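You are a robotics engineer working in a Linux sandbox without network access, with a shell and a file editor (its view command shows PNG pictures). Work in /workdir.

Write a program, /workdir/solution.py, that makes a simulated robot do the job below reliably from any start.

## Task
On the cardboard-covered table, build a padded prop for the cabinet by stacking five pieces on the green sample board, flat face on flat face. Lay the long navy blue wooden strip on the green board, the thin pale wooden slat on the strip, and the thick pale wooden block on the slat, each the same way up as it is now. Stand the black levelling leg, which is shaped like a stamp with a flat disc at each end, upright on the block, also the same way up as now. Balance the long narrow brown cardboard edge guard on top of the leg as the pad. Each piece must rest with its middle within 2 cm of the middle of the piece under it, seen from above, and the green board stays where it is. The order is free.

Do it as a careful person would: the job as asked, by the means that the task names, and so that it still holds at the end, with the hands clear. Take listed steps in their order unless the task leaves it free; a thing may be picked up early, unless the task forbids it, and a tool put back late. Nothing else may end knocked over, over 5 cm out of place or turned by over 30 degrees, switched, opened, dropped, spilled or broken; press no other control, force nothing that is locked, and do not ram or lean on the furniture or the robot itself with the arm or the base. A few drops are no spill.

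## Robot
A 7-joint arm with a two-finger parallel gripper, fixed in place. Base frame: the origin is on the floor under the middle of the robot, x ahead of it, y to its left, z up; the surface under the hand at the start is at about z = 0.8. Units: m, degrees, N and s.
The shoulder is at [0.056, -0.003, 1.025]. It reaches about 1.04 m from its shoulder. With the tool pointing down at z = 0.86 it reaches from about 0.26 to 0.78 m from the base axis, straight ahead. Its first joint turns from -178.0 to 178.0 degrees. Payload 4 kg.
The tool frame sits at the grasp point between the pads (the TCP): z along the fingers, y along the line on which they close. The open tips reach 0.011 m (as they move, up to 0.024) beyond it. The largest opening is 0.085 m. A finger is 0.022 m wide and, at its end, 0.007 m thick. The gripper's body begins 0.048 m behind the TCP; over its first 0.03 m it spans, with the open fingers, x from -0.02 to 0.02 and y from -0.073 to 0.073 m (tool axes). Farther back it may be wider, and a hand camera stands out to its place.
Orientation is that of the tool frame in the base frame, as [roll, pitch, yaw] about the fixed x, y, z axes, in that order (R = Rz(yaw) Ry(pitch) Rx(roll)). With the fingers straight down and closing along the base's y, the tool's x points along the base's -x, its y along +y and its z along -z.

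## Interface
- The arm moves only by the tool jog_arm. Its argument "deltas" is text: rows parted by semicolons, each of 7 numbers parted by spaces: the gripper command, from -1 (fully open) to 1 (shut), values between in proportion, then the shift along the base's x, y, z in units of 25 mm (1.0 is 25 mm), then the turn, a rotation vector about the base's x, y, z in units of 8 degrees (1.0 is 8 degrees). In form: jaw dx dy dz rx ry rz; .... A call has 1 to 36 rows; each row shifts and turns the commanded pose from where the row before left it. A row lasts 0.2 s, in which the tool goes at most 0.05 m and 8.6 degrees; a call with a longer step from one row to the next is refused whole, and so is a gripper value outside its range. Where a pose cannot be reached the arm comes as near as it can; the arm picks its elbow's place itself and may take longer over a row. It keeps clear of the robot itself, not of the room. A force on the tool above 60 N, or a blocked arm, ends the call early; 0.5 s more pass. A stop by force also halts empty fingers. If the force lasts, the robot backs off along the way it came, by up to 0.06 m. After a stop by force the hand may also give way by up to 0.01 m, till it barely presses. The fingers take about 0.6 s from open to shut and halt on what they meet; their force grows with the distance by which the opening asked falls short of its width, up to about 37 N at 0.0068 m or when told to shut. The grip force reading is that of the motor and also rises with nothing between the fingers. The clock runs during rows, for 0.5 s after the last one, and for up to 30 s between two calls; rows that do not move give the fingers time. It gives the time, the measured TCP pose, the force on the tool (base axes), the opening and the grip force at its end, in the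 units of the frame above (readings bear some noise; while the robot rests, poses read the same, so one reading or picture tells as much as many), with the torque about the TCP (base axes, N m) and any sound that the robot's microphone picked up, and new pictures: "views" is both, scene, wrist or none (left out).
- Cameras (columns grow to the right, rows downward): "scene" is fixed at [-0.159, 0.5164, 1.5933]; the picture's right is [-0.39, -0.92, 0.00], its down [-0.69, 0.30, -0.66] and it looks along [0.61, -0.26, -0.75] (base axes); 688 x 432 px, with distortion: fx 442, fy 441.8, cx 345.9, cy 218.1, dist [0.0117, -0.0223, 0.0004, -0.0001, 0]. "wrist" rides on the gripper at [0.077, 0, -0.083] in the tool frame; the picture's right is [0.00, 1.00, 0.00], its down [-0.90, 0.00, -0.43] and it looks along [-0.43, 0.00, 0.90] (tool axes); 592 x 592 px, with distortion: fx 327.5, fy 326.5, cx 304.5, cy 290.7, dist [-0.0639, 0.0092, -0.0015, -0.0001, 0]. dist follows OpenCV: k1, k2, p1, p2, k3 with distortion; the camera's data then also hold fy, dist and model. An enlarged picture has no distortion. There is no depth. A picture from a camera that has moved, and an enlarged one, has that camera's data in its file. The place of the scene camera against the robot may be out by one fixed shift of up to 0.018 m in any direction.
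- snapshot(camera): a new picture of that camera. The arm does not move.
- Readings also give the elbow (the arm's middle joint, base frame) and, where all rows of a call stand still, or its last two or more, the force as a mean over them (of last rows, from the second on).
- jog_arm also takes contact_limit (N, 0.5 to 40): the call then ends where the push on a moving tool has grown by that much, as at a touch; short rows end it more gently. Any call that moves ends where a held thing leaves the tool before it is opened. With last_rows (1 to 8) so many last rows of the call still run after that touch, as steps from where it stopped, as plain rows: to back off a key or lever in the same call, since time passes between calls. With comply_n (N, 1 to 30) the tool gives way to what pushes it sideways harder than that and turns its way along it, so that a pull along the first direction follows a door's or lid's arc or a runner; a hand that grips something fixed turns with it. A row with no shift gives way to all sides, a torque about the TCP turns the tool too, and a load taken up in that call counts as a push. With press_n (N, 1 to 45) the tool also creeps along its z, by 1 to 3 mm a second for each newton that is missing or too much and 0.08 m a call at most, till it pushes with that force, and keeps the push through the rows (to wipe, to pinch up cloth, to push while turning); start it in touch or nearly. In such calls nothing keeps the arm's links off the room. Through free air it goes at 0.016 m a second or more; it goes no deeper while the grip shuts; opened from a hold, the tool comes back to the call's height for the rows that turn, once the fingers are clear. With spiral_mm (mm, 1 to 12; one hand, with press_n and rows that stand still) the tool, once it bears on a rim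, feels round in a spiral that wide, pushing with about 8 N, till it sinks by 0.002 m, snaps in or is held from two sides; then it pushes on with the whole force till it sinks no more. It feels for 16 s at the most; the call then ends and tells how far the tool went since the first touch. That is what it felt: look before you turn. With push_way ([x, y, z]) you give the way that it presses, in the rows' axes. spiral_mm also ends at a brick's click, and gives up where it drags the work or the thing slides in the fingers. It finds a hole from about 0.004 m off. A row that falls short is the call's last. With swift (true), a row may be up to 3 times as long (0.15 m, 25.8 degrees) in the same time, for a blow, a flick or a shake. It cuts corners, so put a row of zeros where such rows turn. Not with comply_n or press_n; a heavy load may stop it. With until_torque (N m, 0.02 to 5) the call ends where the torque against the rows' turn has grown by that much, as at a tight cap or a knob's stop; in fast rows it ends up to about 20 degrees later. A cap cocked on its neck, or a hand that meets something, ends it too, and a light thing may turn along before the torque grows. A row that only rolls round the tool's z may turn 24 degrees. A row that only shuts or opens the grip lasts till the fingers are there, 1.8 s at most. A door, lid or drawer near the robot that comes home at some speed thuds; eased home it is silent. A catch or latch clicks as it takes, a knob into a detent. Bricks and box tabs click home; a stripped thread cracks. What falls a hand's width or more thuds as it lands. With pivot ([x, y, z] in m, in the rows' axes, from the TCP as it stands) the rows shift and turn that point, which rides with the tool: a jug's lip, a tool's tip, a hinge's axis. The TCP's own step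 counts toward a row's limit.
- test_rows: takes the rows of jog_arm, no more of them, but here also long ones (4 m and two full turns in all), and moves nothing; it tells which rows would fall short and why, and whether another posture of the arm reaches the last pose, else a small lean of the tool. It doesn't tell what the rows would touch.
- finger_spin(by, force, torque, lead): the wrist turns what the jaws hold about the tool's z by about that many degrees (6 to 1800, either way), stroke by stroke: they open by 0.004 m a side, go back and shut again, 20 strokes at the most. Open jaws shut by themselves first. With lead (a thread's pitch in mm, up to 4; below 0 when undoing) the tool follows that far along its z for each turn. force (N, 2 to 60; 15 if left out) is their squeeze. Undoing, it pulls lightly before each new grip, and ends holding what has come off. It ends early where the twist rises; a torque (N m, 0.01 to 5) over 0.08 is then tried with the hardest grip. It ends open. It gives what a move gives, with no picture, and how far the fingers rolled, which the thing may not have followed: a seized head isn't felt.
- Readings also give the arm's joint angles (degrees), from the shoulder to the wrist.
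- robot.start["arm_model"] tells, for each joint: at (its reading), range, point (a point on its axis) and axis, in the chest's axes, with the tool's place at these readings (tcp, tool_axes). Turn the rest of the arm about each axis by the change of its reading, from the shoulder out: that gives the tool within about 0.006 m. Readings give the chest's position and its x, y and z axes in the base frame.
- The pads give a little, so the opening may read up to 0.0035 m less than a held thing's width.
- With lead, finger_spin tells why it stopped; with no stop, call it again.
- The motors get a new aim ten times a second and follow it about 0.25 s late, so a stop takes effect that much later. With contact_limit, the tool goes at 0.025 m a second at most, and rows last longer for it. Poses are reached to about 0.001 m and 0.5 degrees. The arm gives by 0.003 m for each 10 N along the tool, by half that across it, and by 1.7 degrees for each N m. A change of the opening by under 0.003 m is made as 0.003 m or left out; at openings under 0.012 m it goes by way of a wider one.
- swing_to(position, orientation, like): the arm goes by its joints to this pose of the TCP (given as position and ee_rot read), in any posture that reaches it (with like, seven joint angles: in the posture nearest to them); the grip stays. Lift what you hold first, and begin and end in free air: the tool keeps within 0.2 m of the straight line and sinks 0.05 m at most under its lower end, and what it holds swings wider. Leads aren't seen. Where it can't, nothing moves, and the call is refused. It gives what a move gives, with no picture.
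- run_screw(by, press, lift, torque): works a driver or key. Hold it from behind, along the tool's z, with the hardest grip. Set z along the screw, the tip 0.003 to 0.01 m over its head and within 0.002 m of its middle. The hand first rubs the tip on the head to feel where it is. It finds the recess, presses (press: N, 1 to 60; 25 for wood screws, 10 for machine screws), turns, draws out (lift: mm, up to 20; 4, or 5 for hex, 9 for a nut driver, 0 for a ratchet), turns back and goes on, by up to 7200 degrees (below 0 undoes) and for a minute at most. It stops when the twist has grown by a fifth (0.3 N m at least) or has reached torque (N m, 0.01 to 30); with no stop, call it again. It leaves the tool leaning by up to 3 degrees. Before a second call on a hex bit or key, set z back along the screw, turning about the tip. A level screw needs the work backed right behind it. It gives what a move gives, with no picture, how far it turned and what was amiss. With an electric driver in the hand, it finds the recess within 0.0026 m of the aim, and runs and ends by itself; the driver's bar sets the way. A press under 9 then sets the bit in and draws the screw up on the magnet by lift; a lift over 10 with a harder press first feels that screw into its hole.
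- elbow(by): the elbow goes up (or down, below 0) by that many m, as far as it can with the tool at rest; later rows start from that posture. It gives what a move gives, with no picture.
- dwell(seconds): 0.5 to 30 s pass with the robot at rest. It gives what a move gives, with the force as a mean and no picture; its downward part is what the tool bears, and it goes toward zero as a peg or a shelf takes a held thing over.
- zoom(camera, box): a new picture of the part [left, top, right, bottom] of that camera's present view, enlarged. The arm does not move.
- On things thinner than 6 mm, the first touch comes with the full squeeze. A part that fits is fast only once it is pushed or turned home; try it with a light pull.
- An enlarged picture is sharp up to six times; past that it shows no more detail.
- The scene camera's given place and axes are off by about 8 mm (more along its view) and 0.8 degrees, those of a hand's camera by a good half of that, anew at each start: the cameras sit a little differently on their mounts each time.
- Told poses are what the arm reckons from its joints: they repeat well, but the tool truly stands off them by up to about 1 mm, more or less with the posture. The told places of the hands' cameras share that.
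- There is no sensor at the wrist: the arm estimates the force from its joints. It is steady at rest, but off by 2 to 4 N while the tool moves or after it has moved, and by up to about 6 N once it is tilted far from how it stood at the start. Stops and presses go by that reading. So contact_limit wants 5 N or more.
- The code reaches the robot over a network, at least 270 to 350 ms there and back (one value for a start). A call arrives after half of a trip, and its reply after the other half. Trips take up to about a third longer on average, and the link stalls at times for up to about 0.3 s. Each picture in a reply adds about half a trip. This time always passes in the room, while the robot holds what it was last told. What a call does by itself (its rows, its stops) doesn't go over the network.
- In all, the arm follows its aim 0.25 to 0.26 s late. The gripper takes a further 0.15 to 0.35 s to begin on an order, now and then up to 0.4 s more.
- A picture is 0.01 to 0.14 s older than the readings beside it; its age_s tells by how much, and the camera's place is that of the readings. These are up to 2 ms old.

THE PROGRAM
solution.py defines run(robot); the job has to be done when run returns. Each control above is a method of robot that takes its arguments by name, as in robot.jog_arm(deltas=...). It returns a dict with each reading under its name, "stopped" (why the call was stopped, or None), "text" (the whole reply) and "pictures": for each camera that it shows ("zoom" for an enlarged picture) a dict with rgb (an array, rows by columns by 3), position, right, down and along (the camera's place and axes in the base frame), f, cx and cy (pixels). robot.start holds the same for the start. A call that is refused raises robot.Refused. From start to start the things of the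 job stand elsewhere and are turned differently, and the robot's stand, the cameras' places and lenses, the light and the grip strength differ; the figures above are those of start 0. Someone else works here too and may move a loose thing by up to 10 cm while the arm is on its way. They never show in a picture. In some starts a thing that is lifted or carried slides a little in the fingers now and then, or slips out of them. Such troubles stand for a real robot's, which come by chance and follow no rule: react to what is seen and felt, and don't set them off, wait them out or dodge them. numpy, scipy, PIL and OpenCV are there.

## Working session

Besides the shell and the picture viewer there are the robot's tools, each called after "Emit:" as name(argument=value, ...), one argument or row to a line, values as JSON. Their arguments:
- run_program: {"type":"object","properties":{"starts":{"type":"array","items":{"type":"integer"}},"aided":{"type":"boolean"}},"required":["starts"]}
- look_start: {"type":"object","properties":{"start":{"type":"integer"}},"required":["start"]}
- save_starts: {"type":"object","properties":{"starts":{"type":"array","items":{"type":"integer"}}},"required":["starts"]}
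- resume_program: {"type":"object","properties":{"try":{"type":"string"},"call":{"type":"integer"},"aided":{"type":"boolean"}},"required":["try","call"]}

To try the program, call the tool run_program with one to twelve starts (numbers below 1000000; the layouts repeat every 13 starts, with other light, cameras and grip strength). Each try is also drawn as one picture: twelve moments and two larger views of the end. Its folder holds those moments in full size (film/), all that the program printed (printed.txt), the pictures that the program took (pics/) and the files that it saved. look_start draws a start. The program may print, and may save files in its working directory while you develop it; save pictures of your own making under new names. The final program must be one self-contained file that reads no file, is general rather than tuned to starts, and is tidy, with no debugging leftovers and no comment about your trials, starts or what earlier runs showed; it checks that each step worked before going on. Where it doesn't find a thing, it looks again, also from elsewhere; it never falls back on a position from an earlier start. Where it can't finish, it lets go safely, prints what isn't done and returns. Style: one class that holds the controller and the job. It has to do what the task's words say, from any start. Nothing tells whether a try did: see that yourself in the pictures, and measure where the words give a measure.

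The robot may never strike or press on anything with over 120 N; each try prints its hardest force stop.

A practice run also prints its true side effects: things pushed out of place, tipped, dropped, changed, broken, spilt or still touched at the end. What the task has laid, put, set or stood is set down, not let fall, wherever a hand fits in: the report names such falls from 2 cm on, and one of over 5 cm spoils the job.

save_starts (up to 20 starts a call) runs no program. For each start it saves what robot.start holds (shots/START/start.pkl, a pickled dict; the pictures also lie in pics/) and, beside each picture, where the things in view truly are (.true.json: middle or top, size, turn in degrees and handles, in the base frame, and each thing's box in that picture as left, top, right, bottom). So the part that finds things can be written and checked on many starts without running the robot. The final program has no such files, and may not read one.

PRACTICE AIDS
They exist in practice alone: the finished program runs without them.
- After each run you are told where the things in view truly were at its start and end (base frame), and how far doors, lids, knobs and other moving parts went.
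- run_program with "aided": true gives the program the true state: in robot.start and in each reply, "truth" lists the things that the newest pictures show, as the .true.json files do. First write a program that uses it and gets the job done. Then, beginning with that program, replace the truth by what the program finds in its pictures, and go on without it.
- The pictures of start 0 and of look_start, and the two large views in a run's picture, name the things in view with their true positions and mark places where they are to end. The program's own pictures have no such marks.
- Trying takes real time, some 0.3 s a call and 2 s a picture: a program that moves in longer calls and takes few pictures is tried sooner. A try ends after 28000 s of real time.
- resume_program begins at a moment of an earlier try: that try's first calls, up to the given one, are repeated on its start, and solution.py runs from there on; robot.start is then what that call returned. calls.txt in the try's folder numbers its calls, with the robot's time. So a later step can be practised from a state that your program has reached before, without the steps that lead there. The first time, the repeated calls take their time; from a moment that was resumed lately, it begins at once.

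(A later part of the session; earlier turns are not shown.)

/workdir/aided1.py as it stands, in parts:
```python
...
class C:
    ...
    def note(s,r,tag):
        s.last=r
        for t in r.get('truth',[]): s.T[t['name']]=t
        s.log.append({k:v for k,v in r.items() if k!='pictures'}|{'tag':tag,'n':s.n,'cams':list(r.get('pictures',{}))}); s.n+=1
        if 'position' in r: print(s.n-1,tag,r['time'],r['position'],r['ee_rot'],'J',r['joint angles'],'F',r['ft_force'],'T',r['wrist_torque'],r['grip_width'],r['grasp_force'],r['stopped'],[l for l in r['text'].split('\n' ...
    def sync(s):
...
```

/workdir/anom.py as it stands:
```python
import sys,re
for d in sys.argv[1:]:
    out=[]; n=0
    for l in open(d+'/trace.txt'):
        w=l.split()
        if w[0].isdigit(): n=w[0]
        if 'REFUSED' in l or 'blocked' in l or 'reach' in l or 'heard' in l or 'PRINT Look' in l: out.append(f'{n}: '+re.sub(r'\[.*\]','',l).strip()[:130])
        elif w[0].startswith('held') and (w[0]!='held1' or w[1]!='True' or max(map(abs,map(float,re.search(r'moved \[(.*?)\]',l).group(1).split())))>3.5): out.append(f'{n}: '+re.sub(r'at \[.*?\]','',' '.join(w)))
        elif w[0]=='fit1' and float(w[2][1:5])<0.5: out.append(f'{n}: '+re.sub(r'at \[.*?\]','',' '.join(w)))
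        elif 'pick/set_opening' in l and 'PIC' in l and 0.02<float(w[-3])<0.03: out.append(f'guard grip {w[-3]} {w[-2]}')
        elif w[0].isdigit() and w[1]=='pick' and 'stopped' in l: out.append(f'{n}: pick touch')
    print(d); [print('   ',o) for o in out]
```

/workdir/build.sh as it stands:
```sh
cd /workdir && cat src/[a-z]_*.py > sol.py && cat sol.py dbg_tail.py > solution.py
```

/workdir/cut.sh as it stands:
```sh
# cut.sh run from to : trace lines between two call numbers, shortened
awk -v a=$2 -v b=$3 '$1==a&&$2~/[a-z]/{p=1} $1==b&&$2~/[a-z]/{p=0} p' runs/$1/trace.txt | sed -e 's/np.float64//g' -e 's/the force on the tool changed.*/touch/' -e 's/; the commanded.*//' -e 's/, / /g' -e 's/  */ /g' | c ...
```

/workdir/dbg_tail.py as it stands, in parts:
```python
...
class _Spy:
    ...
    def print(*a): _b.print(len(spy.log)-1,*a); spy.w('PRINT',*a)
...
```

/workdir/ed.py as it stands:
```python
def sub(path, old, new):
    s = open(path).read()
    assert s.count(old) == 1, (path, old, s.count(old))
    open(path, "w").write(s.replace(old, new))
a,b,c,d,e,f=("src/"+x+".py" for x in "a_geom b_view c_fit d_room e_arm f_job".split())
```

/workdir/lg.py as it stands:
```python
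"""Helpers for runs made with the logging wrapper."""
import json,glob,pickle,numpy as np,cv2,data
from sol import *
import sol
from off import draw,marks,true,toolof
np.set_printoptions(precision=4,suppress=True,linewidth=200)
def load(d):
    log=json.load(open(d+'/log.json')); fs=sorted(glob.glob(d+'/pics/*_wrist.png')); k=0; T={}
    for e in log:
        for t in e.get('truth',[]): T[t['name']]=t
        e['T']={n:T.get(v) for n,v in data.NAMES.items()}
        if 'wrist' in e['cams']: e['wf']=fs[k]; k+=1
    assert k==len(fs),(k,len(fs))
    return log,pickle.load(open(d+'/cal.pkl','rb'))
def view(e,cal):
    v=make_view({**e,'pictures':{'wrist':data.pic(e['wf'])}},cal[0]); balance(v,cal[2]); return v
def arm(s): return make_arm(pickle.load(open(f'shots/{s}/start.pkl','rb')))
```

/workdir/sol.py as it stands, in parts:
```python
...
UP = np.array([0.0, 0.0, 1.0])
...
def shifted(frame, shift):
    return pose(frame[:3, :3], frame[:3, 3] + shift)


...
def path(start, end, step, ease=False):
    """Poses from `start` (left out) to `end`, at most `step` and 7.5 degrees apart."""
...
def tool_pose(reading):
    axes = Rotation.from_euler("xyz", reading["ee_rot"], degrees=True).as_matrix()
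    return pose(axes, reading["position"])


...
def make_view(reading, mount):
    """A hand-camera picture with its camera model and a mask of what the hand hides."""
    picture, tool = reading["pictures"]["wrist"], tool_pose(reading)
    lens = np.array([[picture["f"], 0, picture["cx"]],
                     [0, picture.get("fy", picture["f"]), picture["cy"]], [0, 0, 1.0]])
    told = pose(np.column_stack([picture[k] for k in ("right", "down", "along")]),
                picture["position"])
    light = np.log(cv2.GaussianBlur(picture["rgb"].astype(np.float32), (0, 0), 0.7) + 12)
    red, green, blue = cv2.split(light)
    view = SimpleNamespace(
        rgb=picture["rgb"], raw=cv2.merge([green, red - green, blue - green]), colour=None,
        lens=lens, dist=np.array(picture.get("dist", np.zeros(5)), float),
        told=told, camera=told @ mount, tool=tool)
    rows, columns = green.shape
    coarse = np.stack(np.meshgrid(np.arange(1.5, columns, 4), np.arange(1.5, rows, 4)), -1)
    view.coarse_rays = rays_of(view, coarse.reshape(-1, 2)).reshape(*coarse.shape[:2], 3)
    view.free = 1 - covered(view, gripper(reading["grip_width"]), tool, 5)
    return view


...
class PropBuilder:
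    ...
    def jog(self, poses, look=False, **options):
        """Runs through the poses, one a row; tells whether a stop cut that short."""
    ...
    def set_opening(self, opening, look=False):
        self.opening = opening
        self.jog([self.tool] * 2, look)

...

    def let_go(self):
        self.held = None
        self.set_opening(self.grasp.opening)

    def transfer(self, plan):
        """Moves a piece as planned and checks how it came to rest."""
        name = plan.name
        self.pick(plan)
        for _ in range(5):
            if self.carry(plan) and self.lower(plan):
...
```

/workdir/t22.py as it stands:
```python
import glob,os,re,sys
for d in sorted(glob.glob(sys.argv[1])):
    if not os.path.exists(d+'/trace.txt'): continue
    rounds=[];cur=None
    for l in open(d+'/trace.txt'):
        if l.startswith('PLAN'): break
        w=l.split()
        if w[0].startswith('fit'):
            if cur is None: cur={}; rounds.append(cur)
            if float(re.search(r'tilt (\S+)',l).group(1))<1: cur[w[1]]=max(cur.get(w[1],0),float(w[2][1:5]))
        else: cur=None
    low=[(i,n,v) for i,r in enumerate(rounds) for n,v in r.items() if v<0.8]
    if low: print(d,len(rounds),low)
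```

```bash
cd /workdir && python3 anom.py runs/021_* | cut -c1-150; python3 t22.py 'runs/021*'; sh cut.sh 021_start120 76 92
```

```text
runs/021_start112
    26: held1 True strip m0.97/0.99 s19/19  tilt 0.4 moved [ 0.1 0.7 -3.6] err [-0.3 0.1 -0.7] 0
    59: held1 True block m0.98/1.00 s23/23  tilt 0.5 moved [-0.2 -0.4 -4.1] err [-1.2 -0.4 -0.7] 1
    guard grip 0.0277 13.4
    87: held15 True guard m0.49/0.84 s2/3  tilt 0.5 moved [-0.2 1.4 -3.1] err [-0.3 -0.2 1. ] 0
runs/021_start116
    56: fit1 leg m0.04/0.08 s1/22  tilt 0.0 moved [-3. 0.5 -0. ] err [ 17.5 -50.8 -4.4] 0
    56: PRINT Looking again: the leg is not where it was.
    guard grip 0.0276 12.4
    85: held15 True guard m0.00/0.91 s0/0  tilt 0.4 moved [-0.1 -0. -0.5] err [-0.3 0.4 -1.9] 0
    86: held15 True guard m0.00/1.00 s0/0  tilt 0.3 moved [ 0.1 0. -0. ] err [ 0.4 0.9 -1.9] 1
runs/021_start117
    24: held15 True strip m0.76/0.66 s18/20  tilt 0.1 moved [ 0.1 -0.3 -2.3] err [-0.3 0.5 0.4] 0
    guard grip 0.0276 21.3
    84: held15 True guard m0.00/0.95 s0/0  tilt 0.8 moved [-0.1 -0. -0.5] err [-0.1 -1.2 -0.1] 0
runs/021_start118
    17: held15 True strip m0.66/0.61 s18/21  tilt 0.1 moved [0. 0.4 0.2] err [-0.1 0.8 0.1] 0
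    18: held15 True strip m0.73/0.77 s20/21  tilt 0.4 moved [-0.3 -0.4 0.4] err [-0.7 0.6 1. ] 0
    guard grip 0.0275 19.4
runs/021_start119
    38: held15 True strip m0.73/0.80 s19/19  tilt 0.4 moved [-0.3 -0.1 -0.4] err [ 0.3 0.3 -1.5] 0
    79: fit1 leg m0.00/0.00 s0/23  tilt 0.1 moved [0. 0. 0.] err [ 52.2 -49.8 -1.8] 0
    79: PRINT Looking again: the leg is not where it was.
    guard grip 0.0276 19.0
    108: held15 False guard m0.37/0.87 s1/3  tilt 0.4 moved [0. 0. 0.] err [-0. -0.4 -0.4] 0
runs/021_start120
    33: held15 True strip m0.73/0.80 s18/18  tilt 0.3 moved [ 0.7 0. -0.4] err [-1. -0.2 -0.6] 0
    47: held1 True slat m0.98/1.00 s27/27  tilt 0.1 moved [-0.1 0. -4.2] err [-1.6 0.7 -0.1] 90
    48: held1 True slat m0.98/1.00 s27/27  tilt 0.2 moved [ 1. 0.1 -4.2] err [0.2 0.1 1.2] 89
    76: held6 True leg m0.77/0.95 s5/5  tilt 5.9 moved [-2.2 -5.3 -9.7] err [-0.3 -1.6 1.9] 10
    84: fit1 leg m0.07/0.15 s1/20  tilt 0.0 moved [1. 7.9 0.1] err [ -4.9 132.3 133.5] 94
    84: PRINT Looking again: the leg does not lie as it was put.
    98: held6 True leg m0.56/0.77 s12/21  tilt 93.4 moved [ 0. -0.5 2.6] err [-0.6 -0.8 1.5] 93
    guard grip 0.0275 14.3
    114: held15 True guard m0.00/0.92 s0/0  tilt 0.5 moved [ 0.1 0. -0.5] err [-0.5 -1. -0.8] 0
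    115: held15 True guard m0.00/1.00 s0/0  tilt 0.1 moved [ 0.1 -0. -0.2] err [-0.2 -0.3 -0.9] 0
runs/021_start121
    16: held15 True strip m0.50/0.49 s18/20  tilt 0.2 moved [-0.2 0.1 -0.2] err [-1.3 1.2 -1. ] 0
    17: held15 True strip m0.45/0.54 s19/20  tilt 0.1 moved [-0.1 0.5 0.2] err [-1.2 -1. -1. ] 0
    71: fit1 guard m0.00/0.97 s0/0  tilt 0.1 moved [0. 0.1 0.7] err [-1.2 -0.2 -1. ] 0
    guard grip 0.0276 15.6
    75: held15 True guard m0.00/0.93 s0/0  tilt 0.3 moved [-0.1 0. -2.3] err [ 0.2 -0.1 -0.2] 0
    76: held15 True guard m0.00/0.97 s0/0  tilt 0.2 moved [ 0.1 0.1 -0.3] err [-0.4 0.2 -1. ] 0
runs/021_start122
    24: held1 True strip m0.97/1.00 s19/19  tilt 0.4 moved [-0.3 -0.1 -6.4] err [0. 0.7 0.3] 0
    58: held1 True block m0.94/0.98 s22/22  tilt 0.2 moved [-0.2 -0. -4.8] err [-1. 0.3 0.5] 1
    guard grip 0.0276 21.7
    86: held15 True guard m0.00/0.96 s0/0  tilt 0.3 moved [0.1 0. 0.3] err [ 0.1 -0.7 1.2] 0
    87: held15 True guard m0.00/1.00 s0/0  tilt 0.1 moved [ 0.2 0.1 -0.1] err [ 0.1 -0.5 0.9] 0
    91: REFUSED take_stock/tour/swing it found no way there; nothing moved
runs/021_start123
    guard grip 0.0276 19.6
    91: held15 True guard m0.00/0.96 s0/0  tilt 0.1 moved [-0.1 0. -0.4] err [-0.6 1.9 -0.2] 0
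    92: held15 True guard m0.00/1.00 s0/0  tilt 0.1 moved [0.2 0. 0.3] err [-0.8 1.1 0.1] 0
runs/021_start124
    41: held1 True slat m0.94/0.97 s26/26  tilt 0.4 moved [-0.4 -0.4 -9. ] err [-1.5 0.8 -1.8] 89
    80: fit1 guard m0.00/1.00 s0/0  tilt 0.2 moved [-0.4 1.4 0.8] err [-1.9 1.7 -2.9] 0
    guard grip 0.0275 20.3
    84: held15 True guard m0.00/0.91 s0/0  tilt 0.3 moved [-0.1 -0.1 0.3] err [-1.3 2.2 -3.1] 0
    85: held15 True guard m0.00/0.93 s0/0  tilt 0.3 moved [-0.2 -0.1 0. ] err [-1.6 2.6 -3.1] 0
    86: held15 True guard m0.00/1.00 s0/0  tilt 0.2 moved [ 0. -0. 0.2] err [-1.7 2.9 -2.5] 1
runs/021_start125
    guard grip 0.0275 12.0
runs/021_start126
    17: held1 True strip m0.97/1.00 s19/19  tilt 0.4 moved [ 0.7 -0.3 -3.9] err [ 0.6 -0.9 -0.8] 0
    48: held1 True block m0.98/1.00 s22/22  tilt 0.4 moved [-0. -0.4 -4.6] err [ 0.2 0.2 -1.1] 0
    guard grip 0.0276 15.5
    76: held15 True guard m0.00/1.00 s0/0  tilt 0.2 moved [-0.4 -0.1 -3.5] err [ 0.3 -1.1 0.3] 0
    77: held15 True guard m0.00/1.00 s0/0  tilt 0.3 moved [ 0.1 0.1 -0.4] err [ 0.7 -1.6 0.5] 0
runs/021_start112 2 [(0, 'board', 0.75)]
runs/021_start119 2 [(1, 'strip', 0.78)]
runs/021_start123 1 [(0, 'strip', 0.76)]
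runs/021_start124 2 [(0, 'slat', 0.75)]
76 carry/move 209.4 [0.4939 0.6577 1.0084] [-179.8 -65.9 68.0] J [53 41 4 90 49 -24 -42] F [0.5 2.1 0.5] 0.0371 24.2 PIC
 held6 True leg m0.77/0.95 s5/5 at [0.4937 0.6574 0.9799] tilt 5.9 moved [-2.2 -5.3 -9.7] err [-0.3 -1.6 1.9] 10
77 carry/move 213.9 [0.4368 0.254 1.0074] [-179.2 -71.9 103.8] J [4 39 11 104 112 -92 -33] F [-0.9 3.5 -0.1] 0.0371 23.8 PIC
 held1 True leg m0.66/0.85 s4/6 at [0.436 0.2565 0.9795] tilt 0.1 moved [ 0. -0.1 0.4] err [ 1. -2.5 2.5] 4
78 lower/move 215.4 [0.4369 0.2541 1.0075] [-179.2 -71.9 103.8] J [4 39 11 104 112 -92 -33] F [-0.9 3.5 0.0] 0.0371 24.0 
79 lower 218.8 [0.437 0.2538 0.9928] [179.8 -72.2 104.8] J [4 41 12 105 112 -92 -30] F [-0.5 2.8 1.1] 0.0371 24.0 stopped in row 12: touch
80 lower/move 220.0 [0.437 0.2539 1.0008] [179.9 -71.7 104.7] J [4 39 12 105 112 -92 -32] F [-0.1 3.7 -0.8] 0.0371 23.4 PIC
 held1 True leg m0.70/0.89 s4/5 at [0.4364 0.2561 0.9732] tilt 0.4 moved [ 0. -0.2 0.3] err [ 0.4 -2.9 2.2] 4
81 lower/move 221.6 [0.4369 0.2539 1.0003] [-178.2 -72.2 102.3] J [4 40 12 105 112 -92 -32] F [-0.1 4.2 -0.8] 0.0371 23.9 
82 lower 224.2 [0.4371 0.254 0.993] [-178.9 -71.9 103.6] J [4 40 12 105 112 -92 -31] F [-1.2 2.3 1.9] 0.0371 23.5 stopped in row 9: touch
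83 let_go/set_opening 226.1 [0.4371 0.254 0.9928] [-179.1 -71.9 103.7] J [4 40 12 105 112 -92 -31] F [-1.2 2.7 0.9] 0.0853 0.0 
84 move 227.9 [0.4613 0.1625 1.0241] [-179.3 -71.6 104.2] J [-5 41 14 96 119 -102 -34] F [0.5 3.9 0.1] 0.0853 0.0 PIC
 fit1 leg m0.07/0.15 s1/20 at [0.4371 0.2643 0.9655] tilt 0.0 moved [1. 7.9 0.1] err [ -4.9 132.3 133.5] 94
PRINT Looking again: the leg does not lie as it was put.
85 clear_hand 230.6 [0.4784 0.0983 1.0464] [-179.4 -71.6 104.3] J [-16 42 8 86 125 -107 -39] F [-0.9 4.1 0.1] 0.0853 0.1 
86 take_stock/tour/swing/rise 232.4 [0.4976 0.1029 1.13] [-179.3 -71.5 104.3] J [-23 38 -6 76 125 -109 -56] F [-0.4 3.6 -0.6] 0.0853 0.1 
87 take_stock/tour/swing 243.5 [0.2892 0.2904 1.1903] [179.8 -16.5 31.5] J [51 -3 -6 85 7 83 -26] F [2.0 -1.6 0.8] 0.0853 0.2 
88 take_stock/tour 245.0 [0.2893 0.2903 1.1901] [-179.9 -16.2 32.0] J [51 -3 -6 85 6 83 -25] F [0.5 -1.7 0.1] 0.0853 0.1 PIC
89 take_stock/tour 248.2 [0.4228 0.0749 1.1896] [-179.7 -16.3 31.6] J [36 -4 28 86 -5 83 24] F [-0.7 0.5 0.2] 0.0853 0.1 PIC
90 take_stock/tour 250.6 [0.3748 0.1946 1.19] [179.9 -16.3 31.6] J [44 -4 12 86 1 82 -1] F [0.5 -1.0 -0.5] 0.0853 0.0 PIC
 fit3 leg m0.05/0.11 s5/80 at [0.4352 0.2565 0.9647] tilt 0.0 moved [-0.9 0.1 -0.6] err [ -6.8 124.5 132.7] 94
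 fit3 block m0.80/0.85 s99/108 at [0.4358 0.2578 0.8792] tilt 0.1 moved [-0.3 1.4 0.8] err [-1.2 0.8 -0.8] 0
 fit3 slat m0.97/0.98 s98/98 at [0.4362 0.258 0.841 ] tilt 0.1 moved [-0. 1.1 -0.6] err [-0.8 1. 1. ] 90
 fit3 strip m0.57/0.72 s115/118 at [0.4371 0.2574 0.8203] tilt 0.0 moved [ 0.2 1.6 -0.5] err [-0.9 1.4 -0.7] 0
 fit3 guard m0.91/0.99 s32/35 at [0.3985 0.5079 0.8105] tilt 0.0 moved [-0. 1.5 -1.6] err [-0.5 1.9 -2.5] 0
 fit3 board m0.26/0.30 s10/19 at [0.4362 0.2549 0.8063] tilt 0.1 moved [0.3 0.1 1.3] err [0.2 0.9 0.3] 0
 fit3 leg m0.05/0.11 s5/80 at [0.4352 0.2565 0.9647] tilt 0.0 moved [-0.9 0.1 -0.6] err [ -6.8 124.5 132.7] 94
 fit3 leg m0.23/0.26 s25/79 at [0.449 0.1094 0.8537] tilt 0.0 moved [0.9 4.5 0.2] err [ 7. -22.6 21.7] 94
 fit3 leg m0.19/0.24 s6/30 at [-0.0351 0.1748 0.8538] tilt 0.0 moved [ 4.8 -2.1 0.3] err [-477.1 42.8 21.8] 94
 fit3 leg m0.27/0.36 s16/46 at [0.4373 0.173 0.8528] tilt 0.0 moved [-2.7 0.1 -0.7] err [-4.7 41. 20.8] 94
 fit3 leg m0.21/0.37 s12/45 at [0.4357 0.1768 0.8608] tilt 0.1 moved [-2.2 -0.1 -1.2] err [-6.3 44.8 28.8] 94
 fit3 leg m0.22/0.32 s15/59 at [0.4361 0.1747 0.8803] tilt 0.1 moved [ 1.2 -3.2 -1.1] err [-5.9 42.7 48.3] 94
 fit3 leg m0.29/0.30 s22/68 at [0.4358 0.1682 0.9015] tilt 0.1 moved [ 1.6 -11.8 -0.2] err [-6.2 36.2 69.5] 94
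 fit3 leg m0.17/0.39 s4/23 at [-0.0708 0.1603 0.8362] tilt 93.6 moved [ 9.1 -0.6 0.5] err [-512.8 28.3 4.2] 94
 fit3 leg m0.83/0.89 s130/153 at [0.4414 0.133 0.8319] tilt 93.6 moved [-2.7 0.1 -3.7] err [-0.6 1. -0.1] 94
 fit3 leg m0.39/0.43 s13/33 at [-0.0365 0.1722 0.8352] tilt 93.6 moved [15.4 -0.6 -0.5] err [-478.5 40.2 3.2] 94
PLAN leg: leg(r0.40 yaw82 lean14 > r0.45 yaw121 lean-80 z0.909 up0.05 c0.7/1.4)
91 pick/approach/swing 258.4 [0.4438 0.1157 1.1403] [179.8 -0.1 98.4] J [18 12 1 76 0 92 82] F [-0.8 -0.8 -0.8] 0.0853 0.1 
```

```bash
cd /workdir && python3 - <<'EOF'
from lg import *
L,cal=load('runs/021_start120')
for k in range(70,86):
    e=L[k]; t=e['T']['leg']; print(k,e['tag'],e['position'],e['grip_width'],e['wrist_torque'],t['centre'],t['tilt'],'wf' in e, [l for l in e['text'].split('\n') if 'sound' in l or 'heard' in l])
ims=[]
for k in (74,75,76,77,80,84):
    if 'wf' in L[k]:
        v=view(L[k],cal); im=(255*(v.rgb/255.)**.6).astype(np.uint8)[...,::-1].copy(); cv2.putText(im,str(k),(5,20),0,.7,(255,0,255),2); ims.append(im)
while len(ims)%3: ims.append(0*ims[0])
cv2.imwrite('v/a.png',np.vstack([np.hstack(ims[i:i+3]) for i in range(0,len(ims),3)]))
EOF
ls runs/021_start120/film; sh cut.sh 021_start120 68 76
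```

```text
70 pick/approach/set_opening [0.3629, 0.459, 1.1302] 0.0853 [-0.14, 0.08, -0.12] [0.496, 0.662, 0.855] 0 False []
71 pick/approach/move [0.4598, 0.5731, 0.9127] 0.0853 [-0.17, 0.01, -0.05] [0.496, 0.662, 0.855] 0 True []
72 pick/approach/move [0.4742, 0.6065, 0.8961] 0.0853 [-0.39, 0.07, -0.25] [0.496, 0.662, 0.855] 0 True []
73 pick/approach/move [0.475, 0.6069, 0.8963] 0.0853 [-0.33, -0.03, -0.24] [0.496, 0.662, 0.855] 0 False []
74 pick [0.4937, 0.658, 0.8724] 0.0853 [-0.29, -0.08, -0.18] [0.496, 0.662, 0.855] 0 False []
75 pick/set_opening [0.4942, 0.6581, 0.8726] 0.0377 [-0.38, 0.06, -0.02] [0.496, 0.663, 0.855] 0 True []
76 carry/move [0.4939, 0.6577, 1.0084] 0.0371 [-0.21, 0.13, -0.11] [0.494, 0.659, 0.978] 10 True []
77 carry/move [0.4368, 0.254, 1.0074] 0.0371 [-0.12, -0.02, 0.07] [0.435, 0.259, 0.977] 4 True []
78 lower/move [0.4369, 0.2541, 1.0075] 0.0371 [-0.13, -0.03, 0.08] [0.435, 0.259, 0.978] 4 False []
79 lower [0.437, 0.2538, 0.9928] 0.0371 [-0.07, -0.03, 0.11] [0.436, 0.259, 0.963] 4 False []
80 lower/move [0.437, 0.2539, 1.0008] 0.0371 [0.01, -0.06, 0.15] [0.436, 0.259, 0.971] 4 True []
81 lower/move [0.4369, 0.2539, 1.0003] 0.0371 [-0.05, 0.0, 0.28] [0.435, 0.259, 0.97] 4 False []
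82 lower [0.4371, 0.254, 0.993] 0.0371 [-0.1, -0.25, 0.02] [0.435, 0.259, 0.963] 4 False []
83 let_go/set_opening [0.4371, 0.254, 0.9928] 0.0853 [-0.12, -0.25, 0.03] [0.419, 0.236, 0.965] 7 False []
84 move [0.4613, 0.1625, 1.0241] 0.0853 [-0.03, 0.1, 0.18] [0.442, 0.132, 0.832] 94 True []
85 clear_hand [0.4784, 0.0983, 1.0464] 0.0853 [0.02, 0.05, 0.01] [0.442, 0.132, 0.832] 94 False []
00_0s.png
01_20s.png
02_47s.png
03_68s.png
04_90s.png
05_114s.png
06_142s.png
07_172s.png
08_204s.png
09_244s.png
10_305s.png
11_345s.png
68 pick/approach/swing/rise 185.3 [0.4363 0.2567 1.1395] [180.0 0.1 36.3] J [46 20 20 66 -7 96 8] F [-0.6 -1.8 -0.8] 0.0704 0.0 
69 pick/approach/swing 192.4 [0.3634 0.4589 1.1301] [-179.5 -65.9 67.7] J [53 4 9 123 65 -25 -53] F [0.8 2.8 1.7] 0.0704 0.1 
70 pick/approach/set_opening 194.0 [0.3629 0.459 1.1302] [-179.5 -65.9 67.6] J [54 4 9 123 65 -24 -53] F [0.1 2.8 1.5] 0.0853 0.1 
71 pick/approach/move 197.0 [0.4598 0.5731 0.9127] [179.7 -66.1 68.4] J [56 45 15 111 33 -49 -24] F [-0.8 1.5 1.7] 0.0853 0.1 PIC
 fit1 leg m0.94/0.98 s20/21 at [0.4967 0.6624 0.8537] tilt 0.2 moved [ 1. -0.6 -0.2] err [ 0.7 0.4 -1.3] 0
72 pick/approach/move 198.8 [0.4742 0.6065 0.8961] [-179.6 -66.5 68.3] J [56 50 13 104 33 -46 -25] F [-0.6 3.1 2.6] 0.0853 0.1 PIC
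 fit1 leg m0.94/0.98 s22/23 at [0.4969 0.6629 0.8539] tilt 0.2 moved [0.2 0.4 0.2] err [ 0.9 0.9 -1.1] 0
73 pick/approach/move 200.3 [0.475 0.6069 0.8963] [179.6 -66.1 68.5] J [57 49 13 104 32 -45 -25] F [-0.8 2.4 1.9] 0.0853 0.1 
74 pick 204.4 [0.4937 0.658 0.8724] [179.7 -66.0 68.5] J [58 56 12 93 32 -40 -28] F [-0.4 1.3 2.4] 0.0853 0.0 
75 pick/set_opening 206.9 [0.4942 0.6581 0.8726] [-179.8 -65.9 68.0] J [58 56 12 92 32 -40 -28] F [0.1 2.6 2.9] 0.0377 24.3 PIC
```

View /workdir/v/a.png

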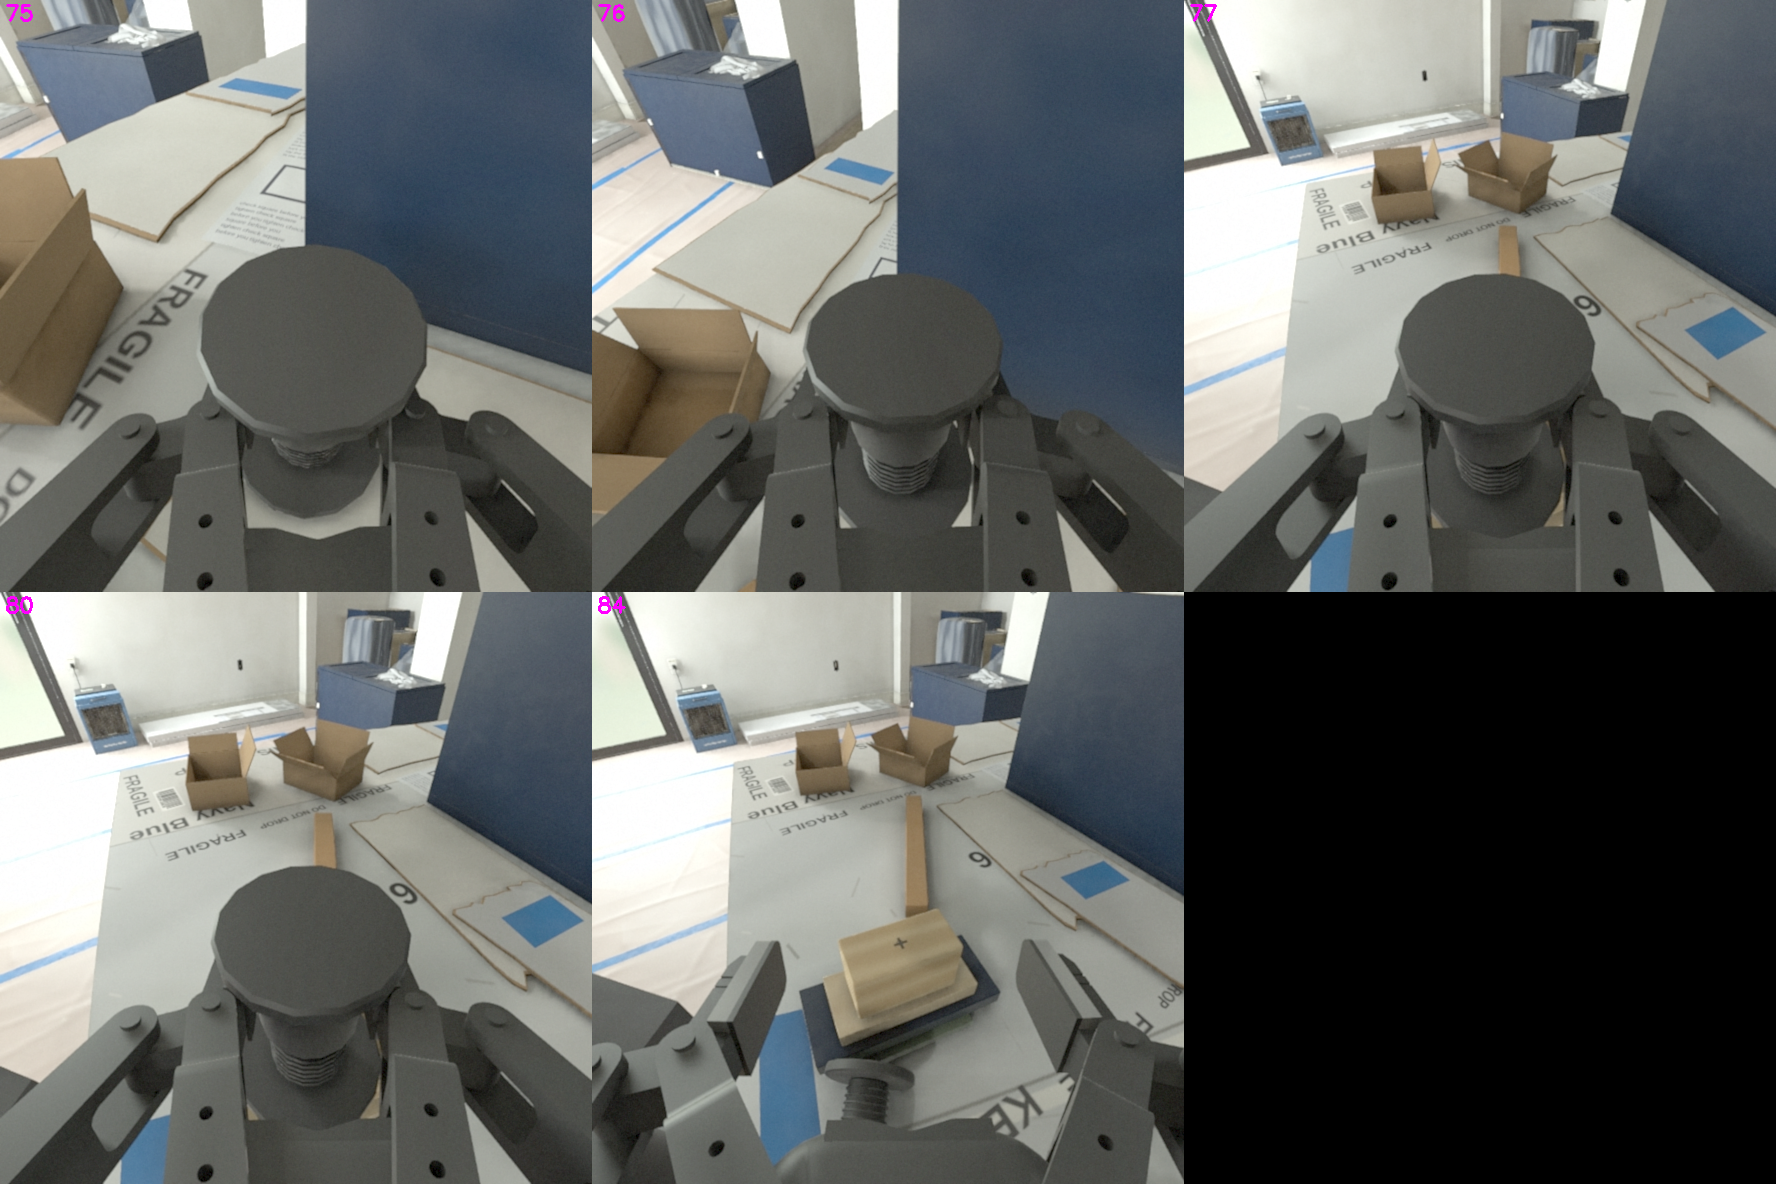

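```bash
cd /workdir && python3 - <<'EOF'
from ed import *
sub(f, '''    def let_go(self):
        self.held = None
        self.set_opening(self.grasp.opening)
''', '''    def let_go(self):
        """Opens the fingers. The leg's top disc may bear on them and would be drawn along, so
        they first ease off and sink clear of it."""
        name, self.held = self.held, None
        if name == "leg":
            self.set_opening(self.grasp.width + 0.005)
            self.jog(path(self.tool, shifted(self.tool, -0.009 * UP), 0.002), contact_limit=6)
        self.set_opening(self.grasp.opening)
''')
EOF
sh build.sh; awk 'length>100{print FILENAME":"FNR": "length}' sol.py; grep -l 'held6 True leg' runs/0[12]*/trace.txt; for d in runs/01[0-2]_* runs/021*; do grep -H 'held.* leg' $d/trace.txt 2>/dev/null | awk '$NF>2 && $NF<60' | head -1 | cut -c1-170; done
```

```text
runs/013_start6/trace.txt
runs/018_start2/trace.txt
runs/018_start21/trace.txt
runs/021_start120/trace.txt
runs/011_start14/trace.txt:      held1 True leg m0.85/0.96 s9/10 at [0.4772 0.6634 0.8537] tilt 4.2 moved [ 0.2  0.2 -0.3] err [ 0.2  0.4 -0.3] 5
runs/021_start120/trace.txt:      held6 True leg m0.77/0.95 s5/5 at [0.4937 0.6574 0.9799] tilt 5.9 moved [-2.2 -5.3 -9.7] err [-0.3 -1.6  1.9] 10
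```

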